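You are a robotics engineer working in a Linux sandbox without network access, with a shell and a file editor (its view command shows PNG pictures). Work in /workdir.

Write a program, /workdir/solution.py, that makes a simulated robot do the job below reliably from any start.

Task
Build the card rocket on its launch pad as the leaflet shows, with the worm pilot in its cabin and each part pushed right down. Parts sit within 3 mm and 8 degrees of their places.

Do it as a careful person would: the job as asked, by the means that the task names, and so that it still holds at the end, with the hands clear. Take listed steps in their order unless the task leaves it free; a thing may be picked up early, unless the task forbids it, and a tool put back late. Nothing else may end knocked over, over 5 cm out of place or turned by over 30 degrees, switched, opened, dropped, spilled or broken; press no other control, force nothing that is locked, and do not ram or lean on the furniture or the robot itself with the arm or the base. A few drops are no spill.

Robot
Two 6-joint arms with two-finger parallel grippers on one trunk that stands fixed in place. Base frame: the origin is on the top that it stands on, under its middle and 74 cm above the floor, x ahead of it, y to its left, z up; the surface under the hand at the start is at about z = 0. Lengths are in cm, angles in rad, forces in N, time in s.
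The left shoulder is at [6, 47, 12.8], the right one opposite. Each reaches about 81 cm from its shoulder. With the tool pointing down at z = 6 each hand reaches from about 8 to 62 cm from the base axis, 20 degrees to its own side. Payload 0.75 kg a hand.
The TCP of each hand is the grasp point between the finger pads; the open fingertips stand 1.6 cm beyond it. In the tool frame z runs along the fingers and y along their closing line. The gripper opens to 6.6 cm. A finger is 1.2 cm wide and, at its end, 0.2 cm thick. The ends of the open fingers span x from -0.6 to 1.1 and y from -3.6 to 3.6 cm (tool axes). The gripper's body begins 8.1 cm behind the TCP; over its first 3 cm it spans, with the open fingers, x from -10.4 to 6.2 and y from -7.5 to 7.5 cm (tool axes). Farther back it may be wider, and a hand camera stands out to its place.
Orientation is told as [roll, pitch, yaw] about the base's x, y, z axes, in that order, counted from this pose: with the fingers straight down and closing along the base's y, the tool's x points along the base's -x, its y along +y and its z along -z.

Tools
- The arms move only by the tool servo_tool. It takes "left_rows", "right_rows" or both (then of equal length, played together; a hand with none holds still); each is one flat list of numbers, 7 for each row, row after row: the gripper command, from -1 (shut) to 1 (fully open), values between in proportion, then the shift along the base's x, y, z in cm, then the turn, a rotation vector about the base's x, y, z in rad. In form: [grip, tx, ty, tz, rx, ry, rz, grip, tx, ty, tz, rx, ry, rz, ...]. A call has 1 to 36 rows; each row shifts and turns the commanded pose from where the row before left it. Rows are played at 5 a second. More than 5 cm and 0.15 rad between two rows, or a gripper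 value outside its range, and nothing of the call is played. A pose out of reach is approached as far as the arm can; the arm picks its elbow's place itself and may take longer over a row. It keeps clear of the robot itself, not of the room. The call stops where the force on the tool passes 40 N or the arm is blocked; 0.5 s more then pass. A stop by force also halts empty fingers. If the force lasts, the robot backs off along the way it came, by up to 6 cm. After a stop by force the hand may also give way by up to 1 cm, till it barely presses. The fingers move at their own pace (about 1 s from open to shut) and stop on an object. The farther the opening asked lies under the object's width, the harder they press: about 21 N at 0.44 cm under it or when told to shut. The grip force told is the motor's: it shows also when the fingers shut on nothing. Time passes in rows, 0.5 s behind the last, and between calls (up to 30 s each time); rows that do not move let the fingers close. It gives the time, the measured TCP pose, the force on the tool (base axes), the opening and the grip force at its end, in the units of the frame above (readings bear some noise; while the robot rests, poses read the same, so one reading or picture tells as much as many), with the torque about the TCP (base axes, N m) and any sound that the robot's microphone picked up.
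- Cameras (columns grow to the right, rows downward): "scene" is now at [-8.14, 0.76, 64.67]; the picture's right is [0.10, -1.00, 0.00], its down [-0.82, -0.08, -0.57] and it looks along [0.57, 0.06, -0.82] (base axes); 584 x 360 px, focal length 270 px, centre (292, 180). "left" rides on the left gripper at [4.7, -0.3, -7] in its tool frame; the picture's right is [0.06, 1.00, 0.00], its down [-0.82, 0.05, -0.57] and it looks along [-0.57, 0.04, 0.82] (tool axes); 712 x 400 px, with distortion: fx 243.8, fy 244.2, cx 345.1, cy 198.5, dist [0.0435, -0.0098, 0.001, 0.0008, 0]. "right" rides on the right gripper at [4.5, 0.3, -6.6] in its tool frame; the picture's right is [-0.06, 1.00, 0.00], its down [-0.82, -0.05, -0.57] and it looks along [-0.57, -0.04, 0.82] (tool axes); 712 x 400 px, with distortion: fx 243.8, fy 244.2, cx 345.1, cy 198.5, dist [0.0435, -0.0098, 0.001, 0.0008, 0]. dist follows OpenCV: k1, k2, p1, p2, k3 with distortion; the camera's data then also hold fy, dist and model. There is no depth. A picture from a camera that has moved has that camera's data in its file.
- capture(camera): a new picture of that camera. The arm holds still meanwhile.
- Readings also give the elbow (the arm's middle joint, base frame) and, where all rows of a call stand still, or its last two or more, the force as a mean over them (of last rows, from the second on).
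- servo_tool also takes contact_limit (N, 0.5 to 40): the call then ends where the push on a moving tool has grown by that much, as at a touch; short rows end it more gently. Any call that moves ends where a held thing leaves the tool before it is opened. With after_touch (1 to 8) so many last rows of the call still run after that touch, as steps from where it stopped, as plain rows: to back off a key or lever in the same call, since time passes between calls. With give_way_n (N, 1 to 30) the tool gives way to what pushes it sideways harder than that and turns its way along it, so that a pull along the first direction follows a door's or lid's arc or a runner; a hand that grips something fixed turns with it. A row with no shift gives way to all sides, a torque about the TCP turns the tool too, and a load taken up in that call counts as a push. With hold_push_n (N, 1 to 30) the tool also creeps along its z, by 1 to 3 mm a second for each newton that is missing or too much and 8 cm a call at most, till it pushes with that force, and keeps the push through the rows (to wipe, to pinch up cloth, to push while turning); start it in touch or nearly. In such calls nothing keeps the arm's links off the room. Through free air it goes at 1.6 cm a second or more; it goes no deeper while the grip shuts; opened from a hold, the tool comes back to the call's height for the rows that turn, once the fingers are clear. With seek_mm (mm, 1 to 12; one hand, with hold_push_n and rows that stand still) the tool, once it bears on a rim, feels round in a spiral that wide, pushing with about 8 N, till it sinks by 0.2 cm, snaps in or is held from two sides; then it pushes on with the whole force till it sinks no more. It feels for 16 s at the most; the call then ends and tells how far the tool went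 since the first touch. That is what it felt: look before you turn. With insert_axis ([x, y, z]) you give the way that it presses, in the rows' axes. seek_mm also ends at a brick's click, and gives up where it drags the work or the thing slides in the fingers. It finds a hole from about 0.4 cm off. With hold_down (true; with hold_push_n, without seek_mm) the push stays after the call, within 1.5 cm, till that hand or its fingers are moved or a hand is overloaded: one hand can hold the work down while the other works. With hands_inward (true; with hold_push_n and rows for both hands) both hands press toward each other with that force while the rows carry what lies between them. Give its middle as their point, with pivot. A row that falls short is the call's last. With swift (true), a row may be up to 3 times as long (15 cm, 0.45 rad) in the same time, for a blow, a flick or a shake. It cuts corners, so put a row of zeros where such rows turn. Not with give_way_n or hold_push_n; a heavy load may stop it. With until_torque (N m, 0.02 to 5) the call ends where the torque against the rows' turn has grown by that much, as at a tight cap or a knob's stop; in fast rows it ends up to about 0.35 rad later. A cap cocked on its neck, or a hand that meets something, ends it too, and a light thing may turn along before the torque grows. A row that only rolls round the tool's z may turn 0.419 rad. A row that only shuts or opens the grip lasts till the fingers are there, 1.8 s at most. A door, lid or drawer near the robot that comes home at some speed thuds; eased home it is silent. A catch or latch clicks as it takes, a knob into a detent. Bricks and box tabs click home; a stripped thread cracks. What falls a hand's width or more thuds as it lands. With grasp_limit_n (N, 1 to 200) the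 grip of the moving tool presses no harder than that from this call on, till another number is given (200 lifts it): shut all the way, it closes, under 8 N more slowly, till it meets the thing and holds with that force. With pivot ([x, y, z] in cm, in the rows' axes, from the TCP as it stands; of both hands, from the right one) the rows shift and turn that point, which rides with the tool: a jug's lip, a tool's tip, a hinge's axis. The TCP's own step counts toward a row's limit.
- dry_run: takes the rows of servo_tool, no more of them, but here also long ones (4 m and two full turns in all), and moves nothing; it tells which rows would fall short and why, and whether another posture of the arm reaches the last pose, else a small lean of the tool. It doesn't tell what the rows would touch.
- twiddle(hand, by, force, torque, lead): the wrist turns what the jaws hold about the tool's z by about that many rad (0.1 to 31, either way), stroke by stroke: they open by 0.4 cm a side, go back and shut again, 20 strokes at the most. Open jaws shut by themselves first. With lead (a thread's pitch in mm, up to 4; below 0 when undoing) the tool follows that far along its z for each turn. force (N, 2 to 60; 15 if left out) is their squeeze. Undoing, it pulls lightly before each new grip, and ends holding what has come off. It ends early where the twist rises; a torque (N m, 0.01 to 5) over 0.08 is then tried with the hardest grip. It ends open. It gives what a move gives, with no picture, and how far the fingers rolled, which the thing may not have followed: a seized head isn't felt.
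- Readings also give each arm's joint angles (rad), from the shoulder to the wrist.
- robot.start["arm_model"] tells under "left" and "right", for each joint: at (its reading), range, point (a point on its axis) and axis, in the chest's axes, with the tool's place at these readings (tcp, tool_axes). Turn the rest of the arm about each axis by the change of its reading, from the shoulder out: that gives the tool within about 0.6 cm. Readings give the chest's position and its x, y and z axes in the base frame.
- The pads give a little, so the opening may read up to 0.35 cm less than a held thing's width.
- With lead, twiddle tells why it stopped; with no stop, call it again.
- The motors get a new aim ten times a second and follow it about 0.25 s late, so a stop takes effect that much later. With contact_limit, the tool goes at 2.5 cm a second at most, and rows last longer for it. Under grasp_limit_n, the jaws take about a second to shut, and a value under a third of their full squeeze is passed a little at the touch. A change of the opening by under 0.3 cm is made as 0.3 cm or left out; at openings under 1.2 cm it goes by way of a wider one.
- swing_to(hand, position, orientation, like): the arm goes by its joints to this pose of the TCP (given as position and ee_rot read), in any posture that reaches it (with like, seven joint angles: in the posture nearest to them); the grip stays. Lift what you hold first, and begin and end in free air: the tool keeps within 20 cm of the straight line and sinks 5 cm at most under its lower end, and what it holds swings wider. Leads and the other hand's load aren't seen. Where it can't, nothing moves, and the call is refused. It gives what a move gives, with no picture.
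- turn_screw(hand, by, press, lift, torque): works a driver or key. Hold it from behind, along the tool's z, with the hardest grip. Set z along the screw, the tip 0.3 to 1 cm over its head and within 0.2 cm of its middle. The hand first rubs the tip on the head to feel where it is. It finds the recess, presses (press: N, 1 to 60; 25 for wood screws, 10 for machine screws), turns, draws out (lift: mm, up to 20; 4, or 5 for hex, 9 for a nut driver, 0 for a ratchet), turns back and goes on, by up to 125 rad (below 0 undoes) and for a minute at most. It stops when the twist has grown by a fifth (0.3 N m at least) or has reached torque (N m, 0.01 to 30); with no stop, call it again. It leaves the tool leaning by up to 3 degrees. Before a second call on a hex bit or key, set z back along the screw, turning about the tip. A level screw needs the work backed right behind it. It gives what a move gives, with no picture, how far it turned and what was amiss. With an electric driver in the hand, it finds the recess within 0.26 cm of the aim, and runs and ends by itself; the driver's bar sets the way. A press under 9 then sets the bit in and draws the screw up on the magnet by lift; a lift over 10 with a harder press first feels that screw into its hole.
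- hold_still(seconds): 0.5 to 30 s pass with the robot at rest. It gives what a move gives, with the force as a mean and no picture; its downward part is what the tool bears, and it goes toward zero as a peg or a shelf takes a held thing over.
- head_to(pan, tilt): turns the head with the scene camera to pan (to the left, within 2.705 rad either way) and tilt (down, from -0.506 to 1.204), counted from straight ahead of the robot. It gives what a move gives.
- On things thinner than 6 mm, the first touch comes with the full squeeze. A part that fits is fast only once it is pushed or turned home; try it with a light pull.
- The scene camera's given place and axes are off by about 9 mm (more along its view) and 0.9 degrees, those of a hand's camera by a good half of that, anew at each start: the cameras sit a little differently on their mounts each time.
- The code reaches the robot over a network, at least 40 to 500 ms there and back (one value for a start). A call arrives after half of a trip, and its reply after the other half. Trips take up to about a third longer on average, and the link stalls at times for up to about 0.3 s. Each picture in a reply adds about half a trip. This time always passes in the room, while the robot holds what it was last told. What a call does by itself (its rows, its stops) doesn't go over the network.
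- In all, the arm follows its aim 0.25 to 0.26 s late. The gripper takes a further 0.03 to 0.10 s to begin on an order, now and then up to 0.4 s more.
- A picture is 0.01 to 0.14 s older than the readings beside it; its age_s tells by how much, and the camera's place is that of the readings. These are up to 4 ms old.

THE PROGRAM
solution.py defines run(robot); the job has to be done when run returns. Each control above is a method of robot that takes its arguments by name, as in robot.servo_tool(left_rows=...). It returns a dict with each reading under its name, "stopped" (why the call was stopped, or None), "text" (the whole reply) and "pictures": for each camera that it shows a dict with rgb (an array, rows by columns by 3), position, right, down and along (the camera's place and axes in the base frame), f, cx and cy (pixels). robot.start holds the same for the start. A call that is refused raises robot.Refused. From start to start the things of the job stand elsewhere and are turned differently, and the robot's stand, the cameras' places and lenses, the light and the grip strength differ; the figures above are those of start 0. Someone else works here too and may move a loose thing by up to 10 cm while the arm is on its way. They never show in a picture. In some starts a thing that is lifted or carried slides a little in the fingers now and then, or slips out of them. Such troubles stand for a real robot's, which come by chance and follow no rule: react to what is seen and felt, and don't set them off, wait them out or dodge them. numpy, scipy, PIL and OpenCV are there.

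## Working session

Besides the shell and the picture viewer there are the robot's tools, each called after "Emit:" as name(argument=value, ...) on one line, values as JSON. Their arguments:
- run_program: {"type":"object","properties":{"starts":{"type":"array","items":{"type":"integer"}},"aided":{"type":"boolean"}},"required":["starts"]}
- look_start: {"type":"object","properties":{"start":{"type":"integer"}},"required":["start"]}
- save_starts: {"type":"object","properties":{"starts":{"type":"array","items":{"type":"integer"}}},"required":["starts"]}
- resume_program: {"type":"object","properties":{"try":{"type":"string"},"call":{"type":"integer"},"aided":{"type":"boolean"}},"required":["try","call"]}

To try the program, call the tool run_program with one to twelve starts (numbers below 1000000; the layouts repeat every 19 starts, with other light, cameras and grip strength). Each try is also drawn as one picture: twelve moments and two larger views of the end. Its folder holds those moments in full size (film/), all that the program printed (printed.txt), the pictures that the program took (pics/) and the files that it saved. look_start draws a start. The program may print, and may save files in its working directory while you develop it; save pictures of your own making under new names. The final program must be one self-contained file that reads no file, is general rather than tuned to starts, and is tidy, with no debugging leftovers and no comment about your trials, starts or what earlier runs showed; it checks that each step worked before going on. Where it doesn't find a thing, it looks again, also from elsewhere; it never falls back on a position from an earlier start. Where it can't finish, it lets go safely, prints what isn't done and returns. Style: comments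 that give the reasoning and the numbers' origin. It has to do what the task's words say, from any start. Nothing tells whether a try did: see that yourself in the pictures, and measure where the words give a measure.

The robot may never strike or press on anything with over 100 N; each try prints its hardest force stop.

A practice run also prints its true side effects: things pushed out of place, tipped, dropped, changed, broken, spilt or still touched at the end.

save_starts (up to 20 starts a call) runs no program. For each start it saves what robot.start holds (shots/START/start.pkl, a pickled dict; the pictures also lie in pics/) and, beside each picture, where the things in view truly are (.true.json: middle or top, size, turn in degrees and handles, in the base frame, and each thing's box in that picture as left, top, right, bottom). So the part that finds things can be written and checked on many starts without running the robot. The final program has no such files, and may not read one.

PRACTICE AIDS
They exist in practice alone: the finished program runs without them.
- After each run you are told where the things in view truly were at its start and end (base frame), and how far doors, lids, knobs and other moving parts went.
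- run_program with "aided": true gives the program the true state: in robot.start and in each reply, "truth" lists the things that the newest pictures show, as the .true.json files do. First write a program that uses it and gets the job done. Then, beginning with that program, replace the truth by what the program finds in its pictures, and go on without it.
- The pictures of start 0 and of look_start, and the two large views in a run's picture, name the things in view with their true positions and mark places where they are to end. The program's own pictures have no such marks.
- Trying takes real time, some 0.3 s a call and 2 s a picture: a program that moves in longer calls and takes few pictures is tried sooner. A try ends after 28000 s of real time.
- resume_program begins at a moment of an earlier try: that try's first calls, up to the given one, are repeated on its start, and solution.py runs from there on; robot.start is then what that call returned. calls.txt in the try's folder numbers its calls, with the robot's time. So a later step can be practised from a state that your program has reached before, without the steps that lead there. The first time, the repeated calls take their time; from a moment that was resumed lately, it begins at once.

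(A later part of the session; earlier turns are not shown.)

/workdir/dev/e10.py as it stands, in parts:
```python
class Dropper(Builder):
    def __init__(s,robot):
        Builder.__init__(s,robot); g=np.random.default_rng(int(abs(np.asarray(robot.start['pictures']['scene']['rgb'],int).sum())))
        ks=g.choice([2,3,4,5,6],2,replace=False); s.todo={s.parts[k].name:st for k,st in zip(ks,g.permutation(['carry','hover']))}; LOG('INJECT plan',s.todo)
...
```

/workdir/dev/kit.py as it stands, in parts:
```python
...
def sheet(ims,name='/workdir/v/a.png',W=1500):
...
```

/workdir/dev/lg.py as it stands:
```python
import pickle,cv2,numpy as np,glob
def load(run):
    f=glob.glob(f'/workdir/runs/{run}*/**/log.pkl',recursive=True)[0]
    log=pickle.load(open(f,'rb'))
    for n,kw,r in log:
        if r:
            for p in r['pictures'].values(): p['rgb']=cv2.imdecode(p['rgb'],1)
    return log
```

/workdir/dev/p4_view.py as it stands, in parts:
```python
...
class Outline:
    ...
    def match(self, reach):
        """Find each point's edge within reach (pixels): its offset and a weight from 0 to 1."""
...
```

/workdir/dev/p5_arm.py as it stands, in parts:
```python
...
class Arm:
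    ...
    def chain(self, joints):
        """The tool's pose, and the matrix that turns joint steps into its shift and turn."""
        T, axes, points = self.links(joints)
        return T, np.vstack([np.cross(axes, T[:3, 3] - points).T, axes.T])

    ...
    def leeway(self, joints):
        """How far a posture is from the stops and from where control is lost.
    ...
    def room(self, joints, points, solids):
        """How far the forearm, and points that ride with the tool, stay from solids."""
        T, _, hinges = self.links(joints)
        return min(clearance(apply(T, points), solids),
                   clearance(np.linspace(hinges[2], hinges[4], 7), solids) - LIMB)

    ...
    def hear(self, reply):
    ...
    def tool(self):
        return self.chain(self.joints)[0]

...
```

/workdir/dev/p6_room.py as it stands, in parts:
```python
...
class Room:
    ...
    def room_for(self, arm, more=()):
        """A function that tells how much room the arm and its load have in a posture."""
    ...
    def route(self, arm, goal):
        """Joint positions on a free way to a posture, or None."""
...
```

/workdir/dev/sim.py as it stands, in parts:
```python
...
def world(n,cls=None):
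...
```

Emit:
run_program(starts=[0,1,5,6,7,11,15,16], aided=true)

```text
start 0: the program ran to its end; ended at 973 s after 585 calls; force stops 0; side effects: none; picture: runs/028_start0/film.png
truly, at the start (base frame, cm): launch pad middle [33.6, -0.2, 2.4], turned -89.0 degrees; fin card middle [20.0, 7.6, 3.6], turned -89.0 degrees; fin card middle [20.3, -8.4, 3.6], turned -89.0 degrees; slit tube middle [28.9, 25.3, 4.0], turned 72.0 degrees; cabin deck middle [43.2, -14.8, 2.7], turned -12.0 degrees; worm pilot middle [23.5, -16.3, 3.4], turned -116.0 degrees; cabin tube middle [37.4, 16.4, 4.1], turned 19.0 degrees; nose cone middle [32.4, -21.4, 4.2], turned -157.0 degrees; rocket project board middle [41.1, -0.1, 1.2], turned -89.0 degrees; rocket leaflet middle [57.0, 0.2, 14.2], turned -89.0 degrees
truly, at the end (base frame, cm): launch pad middle [33.7, -0.5, 2.4], turned -88.0 degrees; fin card middle [33.7, -0.6, 5.4], turned -88.0 degrees; fin card middle [33.7, -0.5, 5.4], turned -178.0 degrees; slit tube middle [33.7, -0.5, 8.4], turned 92.0 degrees; cabin deck middle [33.7, -0.6, 12.3], turned 21.0 degrees; worm pilot middle [33.8, -0.5, 15.5], turned -86.0 degrees; cabin tube middle [33.7, -0.6, 16.2], turned 2.0 degrees; nose cone middle [33.7, -0.6, 21.5], turned -158.0 degrees; blue tape gun middle [31.3, 67.7, 2.9], turned 5.0 degrees; rocket project board middle [41.1, -0.1, 1.2], turned -89.0 degrees
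Setback: the held thing left the tool.
Setback: the slit tube has slipped out of the fingers.
Setback: the held thing left the tool.
Setback: the worm pilot cannot be made out over the rocket.
The rocket is built.

start 1: the program ran to its end; ended at 1035 s after 606 calls; force stops 0; side effects: none; picture: runs/028_start1/film.png
truly, at the start (base frame, cm): launch pad middle [31.9, -4.8, 2.4], turned 143.0 degrees; fin card middle [15.9, 0.9, 3.6], turned -80.0 degrees; fin card middle [18.7, -14.9, 3.6], turned -80.0 degrees; slit tube middle [22.5, 15.1, 4.5], turned 71.0 degrees; cabin deck middle [41.9, -19.4, 2.7], turned -80.0 degrees; worm pilot middle [24.8, -25.0, 3.4], turned 7.0 degrees; cabin tube middle [32.0, 16.7, 4.1], turned 160.0 degrees; nose cone middle [15.7, -23.0, 4.2], turned -3.0 degrees; rocket leaflet middle [53.6, -0.5, 14.2], turned -80.0 degrees; rocket project board middle [38.0, -3.3, 1.2], turned -80.0 degrees
truly, at the end (base frame, cm): launch pad middle [31.9, -4.8, 2.4], turned 142.0 degrees; fin card middle [31.9, -4.8, 5.4], turned -38.0 degrees; fin card middle [31.9, -4.8, 5.4], turned -128.0 degrees; slit tube middle [31.9, -4.8, 8.4], turned 52.0 degrees; cabin deck middle [31.9, -4.7, 12.3], turned 29.0 degrees; worm pilot middle [31.8, -4.8, 15.5], turned -39.0 degrees; cabin tube middle [31.9, -4.7, 16.2], turned 142.0 degrees; nose cone middle [31.8, -4.8, 21.5], turned -21.0 degrees; blue tape gun middle [26.4, 62.7, 2.9], turned 5.0 degrees; rocket project board middle [38.0, -3.3, 1.2], turned -80.0 degrees; rocket leaflet middle [53.6, -0.5, 14.2], turned -80.0 degrees
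Setback: the held thing left the tool.
Setback: the cabin deck has slipped out of the fingers.
Setback: the held thing left the tool.
Setback: the worm pilot cannot be made out over the rocket.
The rocket is built.

start 5: the program ran to its end; ended at 705 s after 532 calls; force stops 0; side effects: none; picture: runs/028_start5/film.png
truly, at the start (base frame, cm): launch pad middle [37.5, -2.3, 2.4], turned 160.0 degrees; fin card middle [24.2, 9.4, 3.6], turned -96.0 degrees; fin card middle [22.6, -6.5, 3.6], turned -96.0 degrees; slit tube middle [46.0, 21.9, 4.5], turned 55.0 degrees; cabin deck middle [21.5, -17.3, 2.7], turned -79.0 degrees; worm pilot middle [32.6, -16.5, 3.4], turned -76.0 degrees; cabin tube middle [24.5, 21.4, 4.1], turned -114.0 degrees; nose cone middle [42.3, -20.7, 4.2], turned 144.0 degrees; rocket project board middle [44.3, -0.6, 1.2], turned -96.0 degrees; rocket leaflet middle [60.1, -2.1, 14.2], turned -96.0 degrees
truly, at the end (base frame, cm): launch pad middle [37.5, -2.4, 2.4], turned 158.0 degrees; fin card middle [37.5, -2.4, 5.4], turned -22.0 degrees; fin card middle [37.5, -2.4, 5.4], turned -112.0 degrees; slit tube middle [37.4, -2.4, 8.4], turned -22.0 degrees; cabin deck middle [37.4, -2.4, 12.3], turned -96.0 degrees; cabin tube middle [37.4, -2.4, 16.2], turned 68.0 degrees; nose cone middle [37.3, -2.4, 21.5], turned 158.0 degrees; blue tape gun middle [31.3, 67.7, 2.9], turned 5.0 degrees; rocket project board middle [44.3, -0.6, 1.2], turned -96.0 degrees
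Setback: the held thing left the tool.
Setback: the slit tube cannot be made out over the rocket.
Setback: the held thing left the tool.
Setback: the cabin tube has slipped out of the fingers.
The rocket is built.

start 6: the program ran to its end; ended at 568 s after 312 calls; force stops 0; side effects: none; picture: runs/028_start6/film.png
truly, at the start (base frame, cm): launch pad middle [28.7, -2.5, 2.4], turned -90.0 degrees; fin card middle [15.2, 5.5, 3.6], turned -90.0 degrees; fin card middle [15.2, -10.5, 3.6], turned -90.0 degrees; slit tube middle [22.4, 23.1, 4.0], turned 140.0 degrees; cabin deck middle [36.5, -25.3, 2.7], turned 59.0 degrees; worm pilot middle [22.6, -21.3, 3.4], turned -95.0 degrees; cabin tube middle [37.3, 25.5, 3.2], turned 142.0 degrees; nose cone middle [29.0, -17.2, 4.2], turned -84.0 degrees; rocket leaflet middle [52.1, -2.5, 14.2], turned -90.0 degrees; rocket project board middle [36.2, -2.5, 1.2], turned -90.0 degrees
truly, at the end (base frame, cm): launch pad middle [28.8, -2.6, 2.4], turned -90.0 degrees; fin card middle [28.8, -2.7, 5.4], turned -90.0 degrees; fin card middle [28.8, -2.7, 5.4], turned 180.0 degrees; slit tube middle [28.7, -2.7, 8.4], turned 180.0 degrees; cabin deck middle [28.7, -2.7, 12.3], turned 90.0 degrees; worm pilot middle [22.6, -21.3, 3.4], turned -95.0 degrees; cabin tube middle [23.0, 18.0, 3.3], turned -28.0 degrees; nose cone middle [29.0, -17.2, 4.2], turned -84.0 degrees; blue tape gun middle [21.3, 67.7, 2.9], turned 5.0 degrees; rocket project board middle [36.2, -2.5, 1.2], turned -90.0 degrees; rocket leaflet middle [52.1, -2.5, 14.2], turned -90.0 degrees
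Setback: the held thing left the tool.
Setback: the cabin deck has slipped out of the fingers.
Setback: no free way for the right arm.
Setback: no free way for the right arm.
Setback: no free way for the right arm.
Setback: no free way for the right arm.
Setback: no free way for the right arm.
Setback: no free way for the right arm.
Setback: no free way for the right arm.
Not in place: cabin deck, worm pilot, cabin tube, nose cone.

start 7: the program ran to its end; ended at 932 s after 423 calls; force stops 0; side effects: none; picture: runs/028_start7/film.png
truly, at the start (base frame, cm): launch pad middle [28.7, -7.5, 2.4], turned -90.0 degrees; fin card middle [15.2, 0.5, 3.6], turned -90.0 degrees; fin card middle [15.2, -15.5, 3.6], turned -90.0 degrees; slit tube middle [39.1, 18.7, 3.6], turned 3.0 degrees; cabin deck middle [30.3, -32.3, 2.2], turned 78.0 degrees; worm pilot middle [17.5, -25.9, 3.4], turned 116.0 degrees; cabin tube middle [15.9, 14.7, 4.1], turned -176.0 degrees; nose cone middle [28.2, -24.5, 4.2], turned -90.0 degrees; blue tape gun middle [21.4, 62.7, 2.9], turned 5.0 degrees; rocket leaflet middle [52.1, -7.5, 14.2], turned -90.0 degrees; rocket project board middle [36.2, -7.5, 1.2], turned -90.0 degrees
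truly, at the end (base frame, cm): launch pad middle [28.7, -7.5, 2.4], turned -90.0 degrees; fin card middle [28.7, -7.4, 5.4], turned -90.0 degrees; fin card middle [28.7, -7.4, 5.4], turned 180.0 degrees; slit tube middle [28.7, -7.4, 8.4], turned 0.0 degrees; cabin deck middle [28.7, -7.4, 12.3], turned 174.0 degrees; worm pilot middle [24.1, -11.1, 5.0], turned 13.0 degrees; cabin tube middle [15.9, 14.7, 4.1], turned -176.0 degrees; nose cone middle [28.2, -24.5, 4.2], turned -90.0 degrees; rocket project board middle [36.2, -7.5, 1.2], turned -90.0 degrees; rocket leaflet middle [52.1, -7.5, 14.2], turned -90.0 degrees; blue tape gun middle [21.4, 62.7, 2.9], turned 5.0 degrees
Setback: the held thing left the tool.
Setback: the cabin deck has slipped out of the fingers.
Setback: the held thing left the tool.
Setback: the worm pilot has slipped out of the fingers.
Setback: the worm pilot cannot be turned the right way.
Setback: the worm pilot cannot be turned the right way.
Setback: the worm pilot cannot be turned the right way.
Setback: the worm pilot cannot be turned the right way.
Setback: the worm pilot cannot be turned the right way.
Setback: the worm pilot cannot be turned the right way.
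Setback: the worm pilot cannot be turned the right way.
Not in place: worm pilot, cabin tube, nose cone.

start 11: the program ran to its end; ended at 1704 s after 837 calls; force stops 0; side effects: none; picture: runs/028_start11/film.png
truly, at the start (base frame, cm): launch pad middle [35.3, -0.1, 2.4], turned -81.0 degrees; fin card middle [20.8, 5.8, 3.6], turned -81.0 degrees; fin card middle [23.2, -10.1, 3.6], turned -81.0 degrees; slit tube middle [32.4, 25.5, 4.0], turned -177.0 degrees; cabin deck middle [46.4, -21.4, 2.7], turned 20.0 degrees; worm pilot middle [30.4, -23.7, 3.4], turned 37.0 degrees; cabin tube middle [19.9, 20.7, 4.1], turned 63.0 degrees; nose cone middle [23.1, -22.6, 4.2], turned -18.0 degrees; rocket project board middle [42.7, 1.1, 1.2], turned -81.0 degrees; rocket leaflet middle [58.4, 3.5, 14.2], turned -81.0 degrees
truly, at the end (base frame, cm): launch pad middle [35.4, -0.1, 2.4], turned -81.0 degrees; fin card middle [35.4, -0.2, 5.4], turned -81.0 degrees; fin card middle [35.4, -0.2, 5.4], turned -171.0 degrees; slit tube middle [35.3, -0.2, 8.4], turned -171.0 degrees; cabin deck middle [35.3, -0.2, 12.3], turned 4.0 degrees; worm pilot middle [35.3, -0.2, 15.5], turned -81.0 degrees; cabin tube middle [35.6, -0.3, 16.8], turned 96.0 degrees; nose cone middle [23.1, -22.6, 4.2], turned -18.0 degrees; blue tape gun middle [31.3, 67.7, 2.9], turned 5.0 degrees; rocket project board middle [42.7, 1.0, 1.2], turned -81.0 degrees
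truly, parts that move: brown carton right bottom flap turns from 90 (shut) to 0 (open) degrees: -0 at the start, -0 to -0 on the way, -0 at the end; brown carton right wall turns from 90 (shut) to 0 (open) degrees: 2 at the start, 2 to 2 on the way, 2 at the end; brown carton back bottom flap turns from 90 (shut) to 0 (open) degrees: 0 at the start, 0 to 0 on the way, 0 at the end; brown carton back wall turns from 90 (shut) to 0 (open) degrees: 178 at the start, 178 to 178 on the way, 178 at the end; brown carton back top flap turns from 90 (shut) to 0 (open) degrees: 0 at the start, 0 to 0 on the way, 0 at the end
Setback: the held thing left the tool.
Setback: the cabin deck has slipped out of the fingers.
Setback: the held thing left the tool.
Setback: the cabin tube has slipped out of the fingers.
Setback: the cabin tube is not in sight.
Setback: the cabin tube cannot be turned the right way.
Setback: the cabin tube cannot be turned the right way.
Setback: the cabin tube cannot be turned the right way.
Setback: the cabin tube cannot be turned the right way.
Setback: the cabin tube is not in sight.
Setback: the cabin tube is not in sight.
Not in place: cabin tube, nose cone.

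start 15: the program ran to its end; ended at 984 s after 614 calls; force stops 0; side effects: none; picture: runs/028_start15/film.png
truly, at the start (base frame, cm): launch pad middle [33.0, -8.6, 2.4], turned -93.0 degrees; fin card middle [19.9, 0.0, 3.6], turned -93.0 degrees; fin card middle [19.1, -16.0, 3.6], turned -93.0 degrees; slit tube middle [19.0, 18.5, 3.6], turned -49.0 degrees; cabin deck middle [13.8, -20.2, 2.7], turned -165.0 degrees; worm pilot middle [29.3, -29.1, 3.4], turned -116.0 degrees; cabin tube middle [40.8, 19.8, 3.2], turned 136.0 degrees; nose cone middle [21.3, -30.4, 4.2], turned 74.0 degrees; rocket project board middle [40.5, -9.0, 1.2], turned -93.0 degrees; rocket leaflet middle [56.3, -9.7, 14.2], turned -93.0 degrees
truly, at the end (base frame, cm): launch pad middle [33.0, -8.6, 2.4], turned -94.0 degrees; fin card middle [33.0, -8.5, 5.4], turned -93.0 degrees; fin card middle [33.0, -8.5, 5.4], turned 176.0 degrees; slit tube middle [33.0, -8.6, 8.4], turned -93.0 degrees; cabin deck middle [33.1, -8.5, 12.3], turned -136.0 degrees; worm pilot middle [33.1, -8.5, 15.5], turned -90.0 degrees; cabin tube middle [33.1, -8.5, 16.2], turned 86.0 degrees; nose cone middle [33.1, -8.5, 21.5], turned 101.0 degrees; rocket project board middle [40.5, -9.0, 1.2], turned -93.0 degrees; blue tape gun middle [26.4, 62.7, 2.9], turned 5.0 degrees; rocket leaflet middle [56.3, -9.7, 14.2], turned -93.0 degrees
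Setback: the held thing left the tool.
Setback: the right arm stopped (stopped in row 3 (right hand): the held thing left the tool; the commanded pose is now the measured one).
Setback: the worm pilot has slipped out of the fingers.
Setback: the held thing left the tool.
Setback: the nose cone has slipped out of the fingers.
The rocket is built.

start 16: the program ran to its end; ended at 1057 s after 576 calls; force stops 0; side effects: none; picture: runs/028_start16/film.png
truly, at the start (base frame, cm): launch pad middle [27.7, -6.2, 2.4], turned 138.0 degrees; fin card middle [13.8, 2.5, 3.6], turned -88.0 degrees; fin card middle [14.4, -13.5, 3.6], turned -88.0 degrees; slit tube middle [30.9, 12.1, 4.5], turned 167.0 degrees; cabin deck middle [36.0, -26.3, 2.7], turned -125.0 degrees; worm pilot middle [18.4, -24.5, 3.4], turned 172.0 degrees; cabin tube middle [27.4, 24.2, 3.2], turned -50.0 degrees; nose cone middle [27.4, -24.5, 4.2], turned 4.0 degrees; rocket leaflet middle [50.9, -4.2, 14.2], turned -88.0 degrees; rocket project board middle [35.1, -4.8, 1.2], turned -88.0 degrees
truly, at the end (base frame, cm): launch pad middle [27.7, -6.0, 2.4], turned 137.0 degrees; fin card middle [27.7, -6.0, 5.4], turned -42.0 degrees; fin card middle [27.7, -6.0, 5.4], turned -132.0 degrees; slit tube middle [27.7, -6.0, 8.4], turned 138.0 degrees; cabin deck middle [27.7, -6.0, 12.3], turned -80.0 degrees; worm pilot middle [27.7, -5.9, 15.5], turned -42.0 degrees; cabin tube middle [27.7, -6.0, 16.2], turned -43.0 degrees; nose cone middle [40.2, -19.4, 2.9], turned 180.0 degrees; rocket project board middle [35.1, -4.7, 1.2], turned -88.0 degrees; rocket leaflet middle [50.9, -4.2, 14.2], turned -88.0 degrees; blue tape gun middle [21.3, 67.7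, 2.9], turned 5.0 degrees
truly, parts that move: brown carton back top flap turns from 90 (shut) to 0 (open) degrees: 0 at the start, 0 to 0 on the way, 0 at the end; brown carton back wall turns from 90 (shut) to 0 (open) degrees: 178 at the start, 178 to 178 on the way, 178 at the end; brown carton back bottom flap turns from 90 (shut) to 0 (open) degrees: 0 at the start, 0 to 0 on the way, 0 at the end; brown carton right top flap turns from 90 (shut) to 0 (open) degrees: -0 at the start, -0 to -0 on the way, -0 at the end; brown carton right bottom flap turns from 90 (shut) to 0 (open) degrees: -0 at the start, -0 to -0 on the way, -0 at the end
Setback: the held thing left the tool.
Setback: the right arm stopped (stopped in row 3 (right hand): the held thing left the tool; the commanded pose is now the measured one).
Setback: the worm pilot has slipped out of the fingers.
Setback: the held thing left the tool.
Setback: the nose cone has slipped out of the fingers.
Setback: the nose cone cannot be turned the right way.
Setback: the nose cone cannot be turned the right way.
Setback: the nose cone cannot be turned the right way.
Setback: the nose cone cannot be turned the right way.
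Setback: the nose cone cannot be turned the right way.
Setback: the nose cone cannot be turned the right way.
Setback: the nose cone cannot be turned the right way.
Not in place: nose cone.
```

```bash
cd /workdir; grep -A28 "INJECT drop" runs/028_start6/out.txt | grep -v "there\|settled\|push" | cut -c1-190 | head -40; echo; tail -12 runs/028_start6/out.txt | cut -c1-160
```

```text
[230] INJECT drop hover cabin deck [29.125 -1.962 15.454]
[234] INJECT truth [([28.7, -2.7, 12.3], 90.0, 0)]
[234] TROUBLE the held thing left the tool
[236] TROUBLE the cabin deck has slipped out of the fingers
[239]   spot cabin deck [-10.    -2.     1.75] 0.706 [-10.809  -0.717   2.567]
[243] inspect cabin deck 0.5 [-4.199  1.543  2.386] 90.068
[246]   spot cabin deck [-10.    -2.     1.75] 0.65 [-10.522  -0.924   2.528]
[250] inspect cabin deck 0.496 [-6.68   0.327  2.786] 83.964
[254]   spot cabin deck [ 36.   -28.     1.75] 0.895 [ 33.132 -20.732   3.76 ]
[258] inspect cabin deck 0.259 [ 38.5   -20.046   3.477] 89.959
[260]   spot cabin deck [32.   25.    1.75] 0.944 [31.073 22.471  2.716]
[264] inspect cabin deck 0.706 [36.839 25.949  1.531] 178.916
[266] inspect cabin deck 0.559 [37.188 26.178  1.276] 178.359
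[266] aside cabin deck left 3.211 put [-0.369 -0.639 -0.675] [ 0.338  0.585 -0.737] at [21.916 17.456  3.498] [-0.5   -0.866  0.   ]
[269] hover 0.517 [-0.112 -0.217 -0.456 -0.002  0.008  0.   ]
[279] took [-0.001 -0.034 -0.037] 4.62
[281] in hand cabin deck 0.558 [-0.186  0.036  0.432] [ 0.031 -0.002  0.027] 4.6
[283] in hand cabin deck 0.55 [-0.067  0.084  0.568] [-0.003  0.009 -0.003] 4.6

[297]   spot cabin tube [43.  45.   2.4] 0.696 [47.441 50.301  1.872]
[297]   spot cabin tube [1.  4.  2.4] 0.638 [-0.023  1.755  2.271]
[297]   spot cabin tube [ 61.  -29.    2.4] 0.875 [ 60.997 -25.268   2.498]
[301] inspect cabin deck 0.38 [-6.469  1.895  2.729] 86.667
[301] TROUBLE no free way for the right arm
[303] TROUBLE no free way for the right arm
[305] TROUBLE no free way for the right arm
[307] TROUBLE no free way for the right arm
[309] TROUBLE no free way for the right arm
[311] TROUBLE no free way for the right arm
[313] TROUBLE no free way for the right arm
[313] BUILT 3
```

View /workdir/runs/028_start6/film.png

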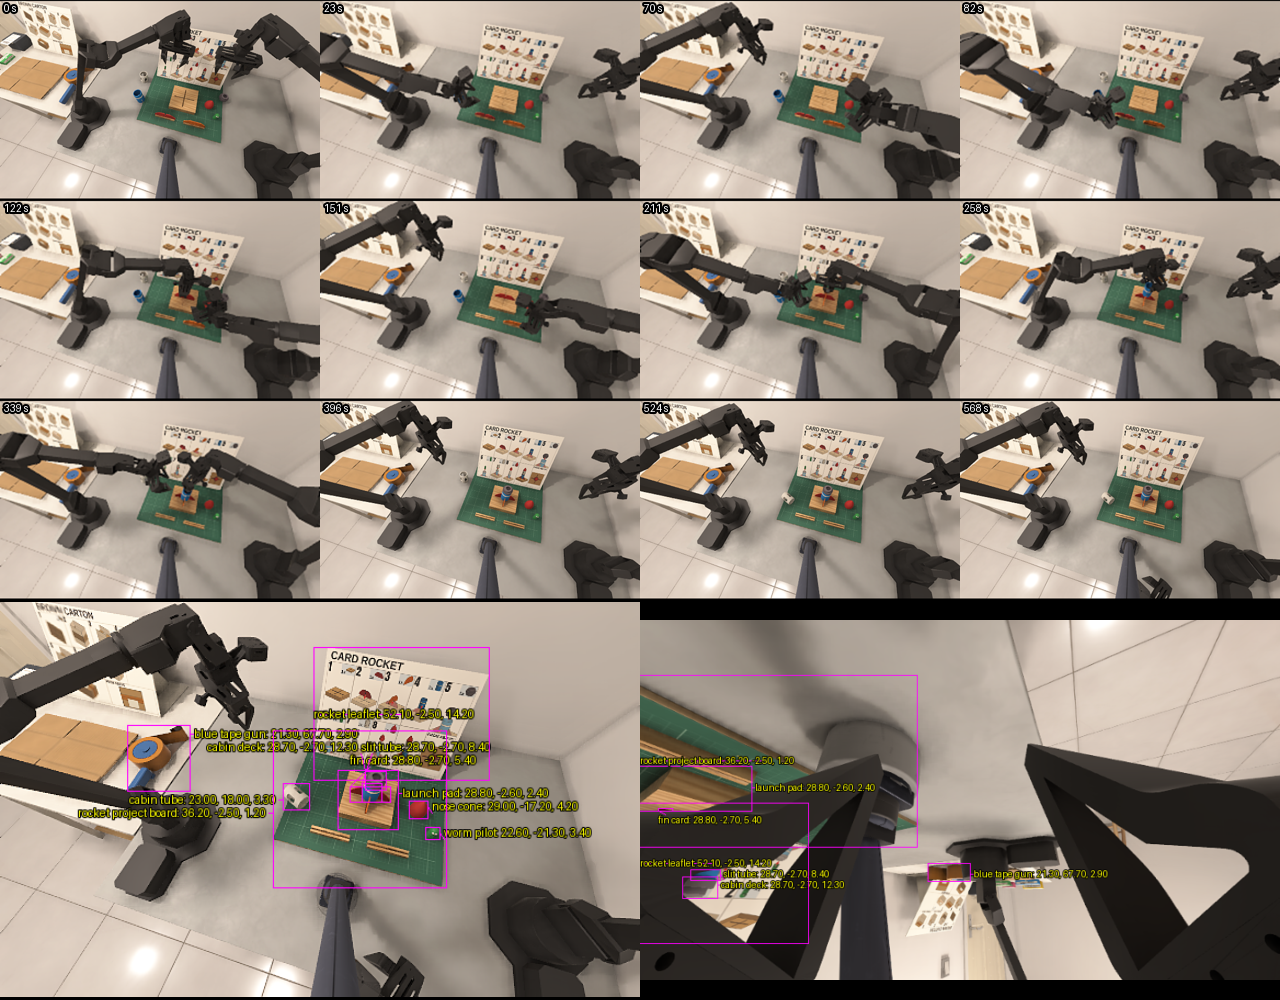

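```bash
cd /workdir; for s in 7 11 16; do echo == $s; awk '/INJECT drop/{n++} n>=2' runs/028_start$s/out.txt | grep -v "there\|settled\|push\|  spot" | cut -c1-150 | head -$([ $s = 11 ] && echo 34 || echo 9); done; python3 - <<'EOF'
import glob,re,numpy as np,collections
D=collections.defaultdict(list)
for f in glob.glob('/workdir/runs/02[2-7]_*/out.txt'):
    for l in open(f):
        m=re.match(r'\[\d+\] inspect ([a-z ]+) ([\d.]+) ',l)
        if m: D[m[1]].append(float(m[2]))
for k,v in D.items(): print(k,len(v),np.sort(v)[:7],np.median(v))
EOF
```

```text
== 7
[354] INJECT drop carry worm pilot [ 24.902 -14.772  15.769]
[358] INJECT truth [([24.1, -11.1, 5.0], 13.0, 88)]
[358] TROUBLE the held thing left the tool
[360] TROUBLE the worm pilot has slipped out of the fingers
[365] inspect worm pilot 0.84 [ 24.04  -11.339   5.09 ] 94.245
[367] inspect worm pilot 0.748 [ 24.088 -11.335   5.119] 89.937
[367] spin worm pilot 7.352 [-4, -5, -6, -2, 6, 2, -1, -6, -1, 7, 7, 3, -1, -2, 1, 2, -1, -2, -1, 0, 0, 0, 0, 0, 0, 0, 0, 0, 0, 0, 0, 0, 0, 0, 0, 0, 0
[367] TROUBLE the worm pilot cannot be turned the right way
[374] inspect worm pilot 0.86 [ 24.019 -11.321   5.113] 94.31
== 11
[365] INJECT drop hover cabin tube [35.871 -1.    21.983]
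[369] INJECT truth [([35.6, -0.3, 16.8], 96.0, 6)]
[369] TROUBLE the held thing left the tool
[370] TROUBLE the cabin tube has slipped out of the fingers
[377] inspect cabin tube 0.515 [2.637 1.927 1.564] 100.782
[379] inspect cabin tube 0.409 [2.487 1.895 1.429] 104.617
[384] inspect cabin tube 0.471 [-0.446  4.031  2.215] 84.734
[388] inspect cabin tube 0.358 [ 47.573 -56.434   2.495] 88.926
[395] inspect cabin tube 0.574 [ 66.271 -22.986   2.523] 85.993
[397] inspect cabin tube 0.109 [ 66.28  -22.924   2.447] 84.624
[400] inspect cabin tube 0.272 [ 50.594 -52.79    3.631] 16.956
[406] inspect cabin tube 0.076 [52.475 37.127  3.841] 17.357
[409] inspect cabin tube 0.33 [66.001 51.304  2.887] 86.674
[415] inspect cabin tube 0.401 [  5.213 -38.787   1.751] 92.133
[419] inspect cabin tube 0.432 [ 52.817 -17.638   4.676] 23.775
[425] inspect cabin tube 0.351 [23.687 23.903  3.338] 22.653
[429] inspect cabin tube 0.534 [ 65.315 -23.375   2.679] 83.072
[431] inspect cabin tube 0.134 [ 65.362 -23.438   2.527] 82.848
[438] inspect cabin tube 0.454 [ 14.49  -57.762   2.333] 89.542
[442] inspect cabin tube 0.386 [ 1.178 -1.325  3.538] 8.46
[448] inspect cabin tube 0.517 [-2.976 -2.164  1.57 ] 97.575
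[453] inspect cabin tube 0.675 [14.484 42.363  3.883] 19.576
[455] inspect cabin tube 0.18 [14.304 42.369  3.861] 19.649
[459] inspect cabin tube 0.932 [45.826  0.06   3.276] 88.636
[461] inspect cabin tube 0.109 [45.687 -0.192  3.579] 88.084
[461] TROUBLE the cabin tube is not in sight
[468] inspect cabin tube 0.535 [1.56  1.875 1.093] 98.328
[470] inspect cabin tube 0.5 [1.496 1.602 0.796] 100.123
[470] spin cabin tube 6.94 [40, 50, 38, 45, 45, 46, 48, 40, 40, 50, 40, 48, 45, 37, 31, 31]
[470] TROUBLE the cabin tube cannot be turned the right way
[477] inspect cabin tube 0.453 [-0.661  3.262  1.934] 93.515
[482] inspect cabin tube 0.521 [15.091 46.016  3.848] 13.674
[485] inspect cabin tube 0.176 [15.152 46.194  3.868] 16.762
[489] inspect cabin tube 0.494 [-2.403  2.408  1.658] 96.825
== 16
[507] INJECT drop carry nose cone [ 31.49  -16.258  18.433]
[511] INJECT truth [([40.2, -19.4, 2.9], 180.0, 108)]
[511] TROUBLE the held thing left the tool
[513] TROUBLE the nose cone has slipped out of the fingers
[518] inspect nose cone 0.883 [ 40.144 -19.441   2.818] 108.599
[520] inspect nose cone 0.884 [ 40.061 -19.313   2.914] 108.295
[520] TROUBLE the nose cone cannot be turned the right way
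[527] inspect nose cone 0.884 [ 40.147 -19.43    2.831] 108.771
[529] inspect nose cone 0.876 [ 40.085 -19.324   2.922] 108.396
red fin card 94 [0.564 0.604 0.632 0.665 0.705 0.717 0.728] 0.9384999999999999
orange fin card 94 [0.649 0.741 0.799 0.803 0.812 0.812 0.82 ] 0.876
slit tube 86 [0.006 0.01  0.017 0.823 0.839 0.859 0.862] 0.944
cabin deck 80 [0.798 0.826 0.85  0.851 0.853 0.861 0.862] 0.921
worm pilot 96 [0.679 0.695 0.704 0.732 0.735 0.743 0.756] 0.852
cabin tube 87 [0.188 0.251 0.318 0.33  0.366 0.371 0.397] 0.937
nose cone 112 [0.    0.902 0.914 0.917 0.934 0.939 0.942] 0.984
```

```bash
cd /workdir; grep -h "inspect .* card 0\.[56]" runs/02[2-7]_*/out.txt | cut -c1-100; grep -H "inspect cabin tube 0\.[0-6]" runs/02[2-7]_*/out.txt | cut -c1-110; cd dev; cat > t70.py <<'EOF'
from sim import *
S=world(6); log=load('028_start6')
r=[e[2] for e in log[:302] if 'right_position' in e[2]][-1]
for a in S.arms: a.hear(r)
a=S.arms[1]; room=S.room_for(a); print(a.joints,a.tool[:3,3],a.tool[:3,2],room(a.joints),a.leeway(a.joints),a.parked,a.limits.T)
for s in np.linspace(0,1,11): q=a.joints+(a.parked-a.joints)*s; print(round(s,1),a.chain(q)[0][:3,3],round(room(q),1),round(a.leeway(q),2))
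print(S.route(a,a.parked) is None)
EOF
python3 t70.py
```

```text
[41] inspect red fin card 0.632 [21.01   5.218  3.653] 0.397
[41] inspect red fin card 0.604 [16.008  0.771  3.657] 0.323
[41] inspect red fin card 0.564 [16.014  0.793  3.644] 0.153
[69] inspect red fin card 0.665 [16.02   0.733  3.672] 0.315
[121] inspect orange fin card 0.649 [ 15.231 -16.043   3.746] 0.306
runs/023_start51/out.txt:[377] inspect cabin tube 0.558 [39.342 17.502  3.516] 12.795
runs/023_start52/out.txt:[307] inspect cabin tube 0.473 [ 67.129 -20.296   2.363] 90.842
runs/023_start53/out.txt:[320] inspect cabin tube 0.188 [40.67  20.829  2.468] 4.386
runs/023_start53/out.txt:[327] inspect cabin tube 0.397 [32.533 24.695  2.974] 13.133
runs/023_start53/out.txt:[331] inspect cabin tube 0.659 [ 55.126 -28.338   4.809] 12.255
runs/023_start53/out.txt:[333] inspect cabin tube 0.33 [ 55.171 -28.366   4.874] 12.203
runs/023_start53/out.txt:[340] inspect cabin tube 0.556 [ 59.716 -43.597   2.876] 5.057
runs/023_start53/out.txt:[342] inspect cabin tube 0.398 [ 59.734 -43.588   2.971] 6.608
runs/023_start53/out.txt:[345] inspect cabin tube 0.547 [ 36.507 -34.067   3.197] 2.366
runs/023_start53/out.txt:[347] inspect cabin tube 0.251 [ 36.343 -34.121   3.327] 3.668
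runs/023_start53/out.txt:[354] inspect cabin tube 0.371 [14.198 37.497  2.105] 88.451
runs/023_start53/out.txt:[358] inspect cabin tube 0.366 [62.376 59.023  2.216] 90.196
runs/023_start53/out.txt:[365] inspect cabin tube 0.595 [32.797 24.452  2.552] 1.282
runs/024_start1003/out.txt:[318] inspect cabin tube 0.318 [41.205 20.525  2.859] 3.684
runs/025_start1013/out.txt:[374] inspect cabin tube 0.682 [44.351  6.483  4.577] 17.585
runs/025_start1013/out.txt:[376] inspect cabin tube 0.679 [44.491  6.641  4.826] 13.098
runs/026_start32/out.txt:[369] inspect cabin tube 0.508 [39.27  17.381  3.568] 11.724
[ 2.208  0.204  1.76  -0.548  1.065  1.311] [-12.149  -7.162  11.99 ] [ 0.271  0.401 -0.875] 1.2414180606254508 0.7466337946264284 [ 0.57  -0.388  1.924 -0.     1.506 -0.001] [[-3.054 -1.815  0.035 -3.054 -1.833 -3.054]
 [ 3.054  1.222  3.107  3.054  2.199  3.054]]
0.0 [-12.149  -7.162  11.99 ] 1.2 0.75
0.1 [-5.292 -6.351 13.478] -4.4 0.86
0.2 [ 1.278 -6.736 14.89 ] -4.1 0.9
0.3 [ 7.359 -8.183 16.23 ] -2.4 0.86
0.4 [ 12.787 -10.527  17.504] 2.8 0.81
0.5 [ 17.444 -13.584  18.718] 8.2 0.76
0.6 [ 21.257 -17.158  19.875] 8.3 0.7
0.7 [ 24.196 -21.055  20.979] 6.6 0.65
0.8 [ 26.269 -25.089  22.033] 5.2 0.59
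0.9 [ 27.522 -29.089  23.04 ] 4.3 0.53
1.0 [ 28.029 -32.905  24.   ] 3.8 0.47
True
```

```bash
cd /workdir; for r in 023_start53 024_start1003 023_start51 026_start32; do echo == $r; grep "cabin tube" runs/$r/out.txt | grep -v "placed\|slide\|spin\|in hand" | cut -c1-110 | tail -$([ $r = 023_start53 ] && echo 7 || echo 6); done; cd dev; cat > t71.py <<'EOF'
from kit import *
ims=[]
for run,calls in [('023_start53',[320,327,365,367]),('024_start1003',[318]),('023_start51',[377]),('026_start32',[369]),('025_start1013',[374])]:
    log=load(run)
    for c in calls:
        n,kw,r=log[c-1]; p=list(r['pictures'].values())[0]; im=p['rgb'][::-1,::-1,::-1][0:300,206:566].copy()
        t=[(t['centre'],t['tilt']) for t in r['truth'] if t['name']=='cabin tube']
        cv2.putText(im,f'{run[4:]} {c} {t}',(2,11),0,.38,(0,0,255),1); ims.append(im)
sheet(ims)
EOF
python3 t71.py
```

```text
== 023_start53
[360]   spot cabin tube [ 48.  -32.    2.4] 0.75 [ 48.419 -35.965   3.577]
[360]   spot cabin tube [ 16.  -30.    3.3] 0.571 [ 15.943 -34.333   3.62 ]
[360]   spot cabin tube [ 17.  -25.    3.3] 0.676 [ 16.659 -33.892   2.171]
[360]   spot cabin tube [61.  13.   3.3] 0.633 [57.263 12.004  3.157]
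[363] inspect cabin tube 0.853 [32.872 24.822  2.944] 1.824
[365] inspect cabin tube 0.595 [32.797 24.452  2.552] 1.282
[365] plan cabin tube left 0.382 take [ 0.57  -0.112 -0.814] put [ 0.261 -0.501 -0.825] [-0.381  0.732 -0.565]
== 024_start1003
[320]   spot cabin tube [52.  14.   3.3] 0.952 [50.272 10.197  4.535]
[320]   spot cabin tube [48.  15.   2.4] 0.588 [44.091 16.953  3.183]
[320]   spot cabin tube [-9.   6.   2.4] 0.581 [-7.763  7.968  1.995]
[323] inspect cabin tube 0.771 [48.61  22.067  2.911] 3.294
[325] inspect cabin tube 0.739 [48.645 22.     3.062] 0.195
[325] plan cabin tube left 0.337 take [ 0.529 -0.19  -0.827] put [ 0.235 -0.513 -0.825] [-0.344  0.75  -0.565]
== 023_start51
[282]   there cabin tube 0.809 [ 0.085 -0.07  -0.113]
[314]   there cabin tube 0.851 [ 0.101 -0.1   -0.1  ]
[372]   there cabin tube 0.851 [ 0.095 -0.087 -0.099]
[375] inspect cabin tube 0.817 [39.107 17.535  3.723] 11.742
[377] inspect cabin tube 0.558 [39.342 17.502  3.516] 12.795
[377] plan cabin tube left 0.501 take [ 0.545  0.041 -0.837] put [ 0.344 -0.448 -0.825] [-0.503  0.655 -0.565]
== 026_start32
[285]   there cabin tube 0.938 [0.296 0.427 0.197]
[317]   there cabin tube 0.958 [0.306 0.456 0.197]
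[364]   there cabin tube 0.958 [0.322 0.477 0.177]
[367] inspect cabin tube 0.781 [39.096 17.416  3.717] 12.065
[369] inspect cabin tube 0.508 [39.27  17.381  3.568] 11.724
[369] plan cabin tube left 0.518 put [ 0.165 -0.54  -0.825] [-0.242  0.789 -0.565] at [30.962 -7.314 13.   ]Traceback (most recent call last):
  File "/workdir/dev/t71.py", line 6, in <module>
    n,kw,r=log[c-1]; p=list(r['pictures'].values())[0]; im=p['rgb'][::-1,::-1,::-1][0:300,206:566].copy()
                       ~~~~~~~~~~~~~~~~~~~~~~~~~~~~^^^
IndexError: list index out of range
```

View /workdir/v/a.png

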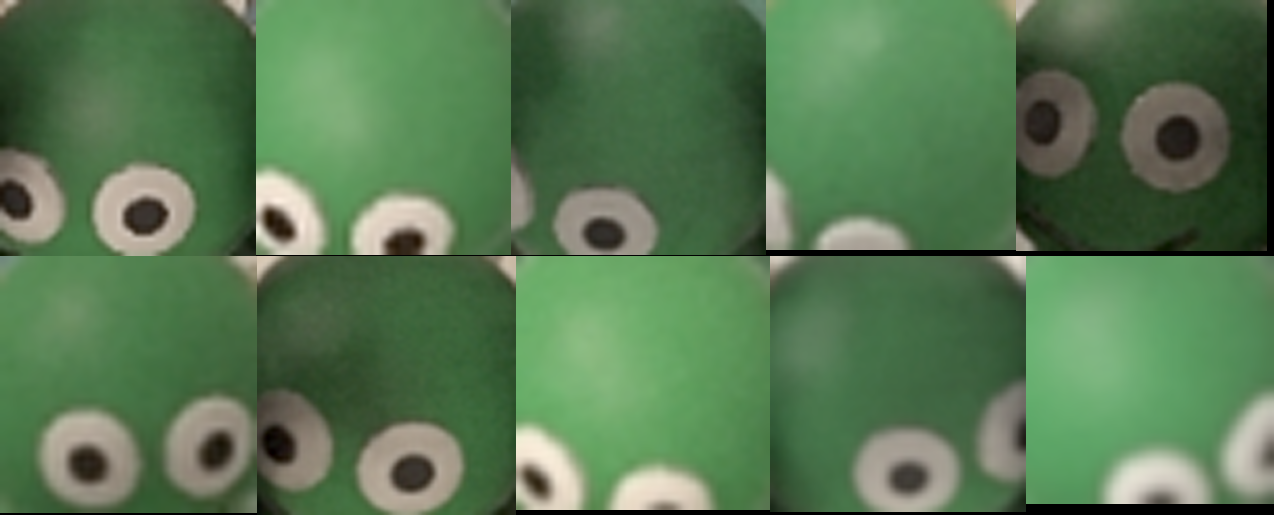

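```bash
cd /workdir/dev; grep -n "inspect cabin tube" ../runs/023_start53/out.txt | tail -3 | cut -c1-80; cat > t71.py <<'EOF'
from kit import *
ims=[]
for run,calls in [('023_start53',[320,327,363,365]),('024_start1003',[318,325]),('023_start51',[375,377]),('026_start32',[369]),('025_start1013',[374,376])]:
    log=load(run)
    for c in calls:
        n,kw,r=[e for e in log[:c] if e[2]['pictures']][-1]; p=list(r['pictures'].values())[0]; im=p['rgb'][::-1,::-1,::-1][0:280,186:546].copy()
        t=[(t['centre'],t['tilt']) for t in r['truth'] if t['name']=='cabin tube']
        cv2.putText(im,f'{run[9:]} {c} {t}',(2,11),0,.42,(0,0,255),1); ims.append(im)
sheet(ims)
EOF
python3 t71.py
```

```text
302:[358] inspect cabin tube 0.366 [62.376 59.023  2.216] 90.196
309:[363] inspect cabin tube 0.853 [32.872 24.822  2.944] 1.824
310:[365] inspect cabin tube 0.595 [32.797 24.452  2.552] 1.282
```

View /workdir/v/a.png

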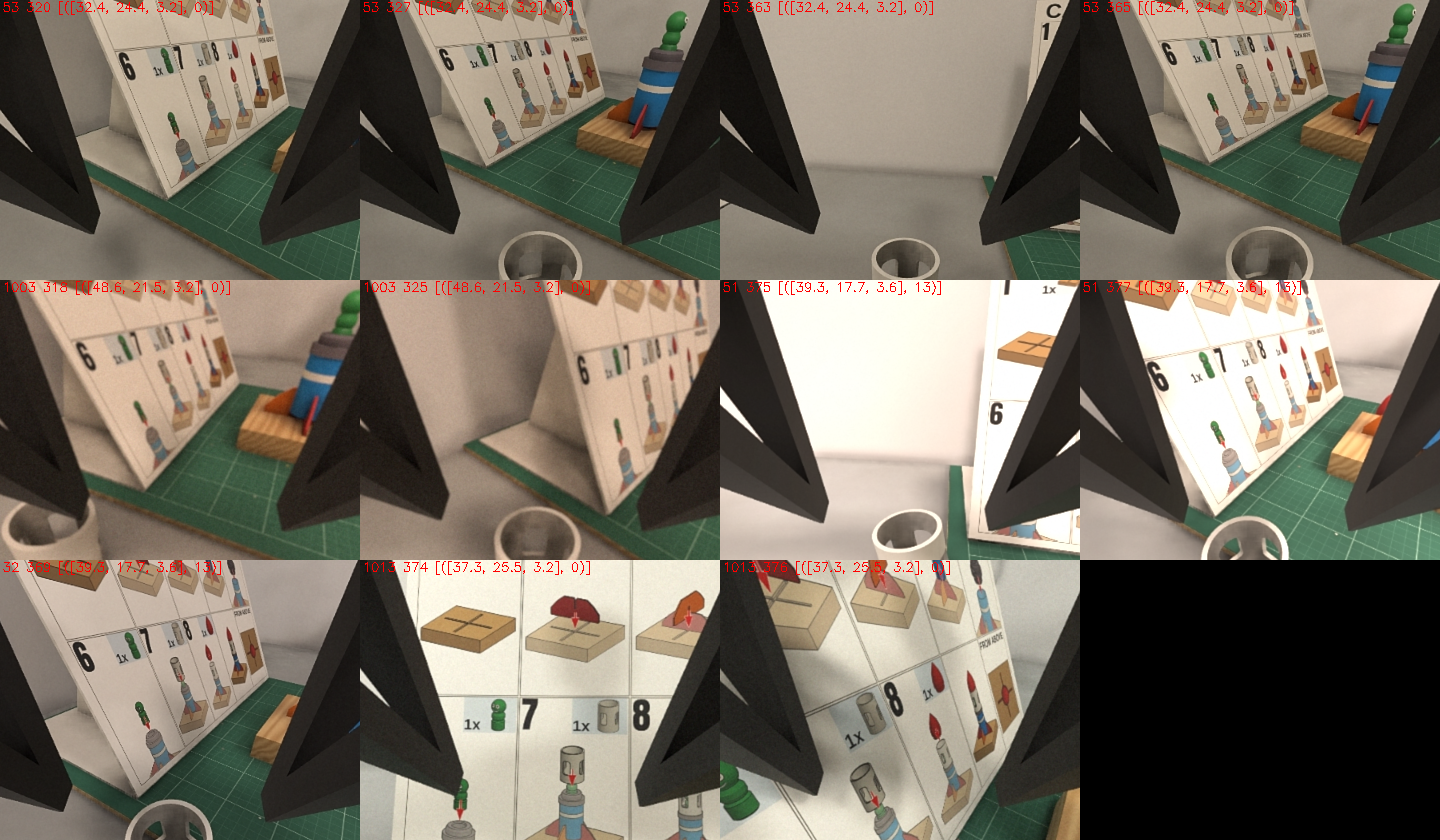

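```bash
cd /workdir; grep "cabin tube\|TROUBLE\|hover" runs/025_start1013/out.txt | sed -n '/\[3[5-9]/p' | grep -v "placed\|slide\|spin\|in hand" | cut -c1-130 | head -30; grep -h "\] left\|\] right" runs/025_start1013/out.txt | cut -c1-150; cat dev/lg.py
```

```text
[4]   spot cabin tube [37.  25.   2.4] 0.934 [33.687 23.344  3.351]
[4]   spot cabin tube [38.   5.   3.3] 1.0 [40.49   3.453  3.281]
[4]   spot cabin tube [38.  -1.   3.3] 1.0 [40.684 -3.099  3.153]
[35] TROUBLE the launch pad was moved while the hands looked at it
[39]   there cabin tube 0.688 [ 0.226 -0.47  -0.073]
[371]   there cabin tube 0.688 [-0.536 -0.126 -0.522]
[374] inspect cabin tube 0.682 [44.351  6.483  4.577] 17.585
[376] inspect cabin tube 0.679 [44.491  6.641  4.826] 13.098
[376] plan cabin tube left 0.713 take [ 0.514 -0.09  -0.853] put [ 0.257 -0.293 -0.921] [-0.608  0.692 -0.389] at [29.011 -2.081 1
[379] hover 0.454 [-0.089  0.064  0.136  0.009  0.021  0.09 ]
[386] TROUBLE the fingers did not get the cabin tube
[392]   there cabin tube 0.438 [-0.16   0.269 -0.173]
[392]   spot cabin tube [40.  28.   2.4] 0.9 [36.892 26.135  3.199]
[392]   spot cabin tube [61.  23.   2.4] 0.812 [60.721 19.751  4.144]
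[392]   spot cabin tube [15.  45.   2.4] 0.562 [12.508 41.775  3.541]
[392]   spot cabin tube [44.  43.   2.4] 0.608 [49.131 44.359  2.986]
[392]   spot cabin tube [54.  45.   2.4] 0.75 [57.888 44.216  2.879]
[392]   spot cabin tube [1.  4.  2.4] 0.635 [-0.725  2.525  3.771]
[395] inspect cabin tube 0.742 [36.934 26.364  3.013] 3.376
[397] inspect cabin tube 0.893 [37.131 26.271  3.108] 0.25
[397] plan cabin tube left 0.031 take [ 0.262 -0.13  -0.956] put [ 0.073 -0.286 -0.955] [-0.236  0.926 -0.296] at [29.011 -2.081 1
[34] left [ 0.201  0.487  0.028 -3.831  1.345  0.12 ] [ 0.121 -0.16   0.464  0.004  0.014 -0.003]
[34] right [ 0.814 -0.123  0.038  0.927 -2.708  2.197] [ 0.392 -0.5   -1.21   0.002  0.014 -0.019]
[69] left [ 0.2    0.544 -0.043 -3.839  1.379  0.092] [ 0.126 -0.161  0.462  0.004  0.013 -0.003]
[69] right [ 0.815  0.036 -0.075  0.905 -2.666  2.261] [ 0.396 -0.494 -1.27   0.     0.014 -0.019]
import pickle,cv2,numpy as np,glob
def load(run):
    f=glob.glob(f'/workdir/runs/{run}*/**/log.pkl',recursive=True)[0]
    log=pickle.load(open(f,'rb'))
    for n,kw,r in log:
        if r:
            for p in r['pictures'].values(): p['rgb']=cv2.imdecode(p['rgb'],1)
    return log
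```

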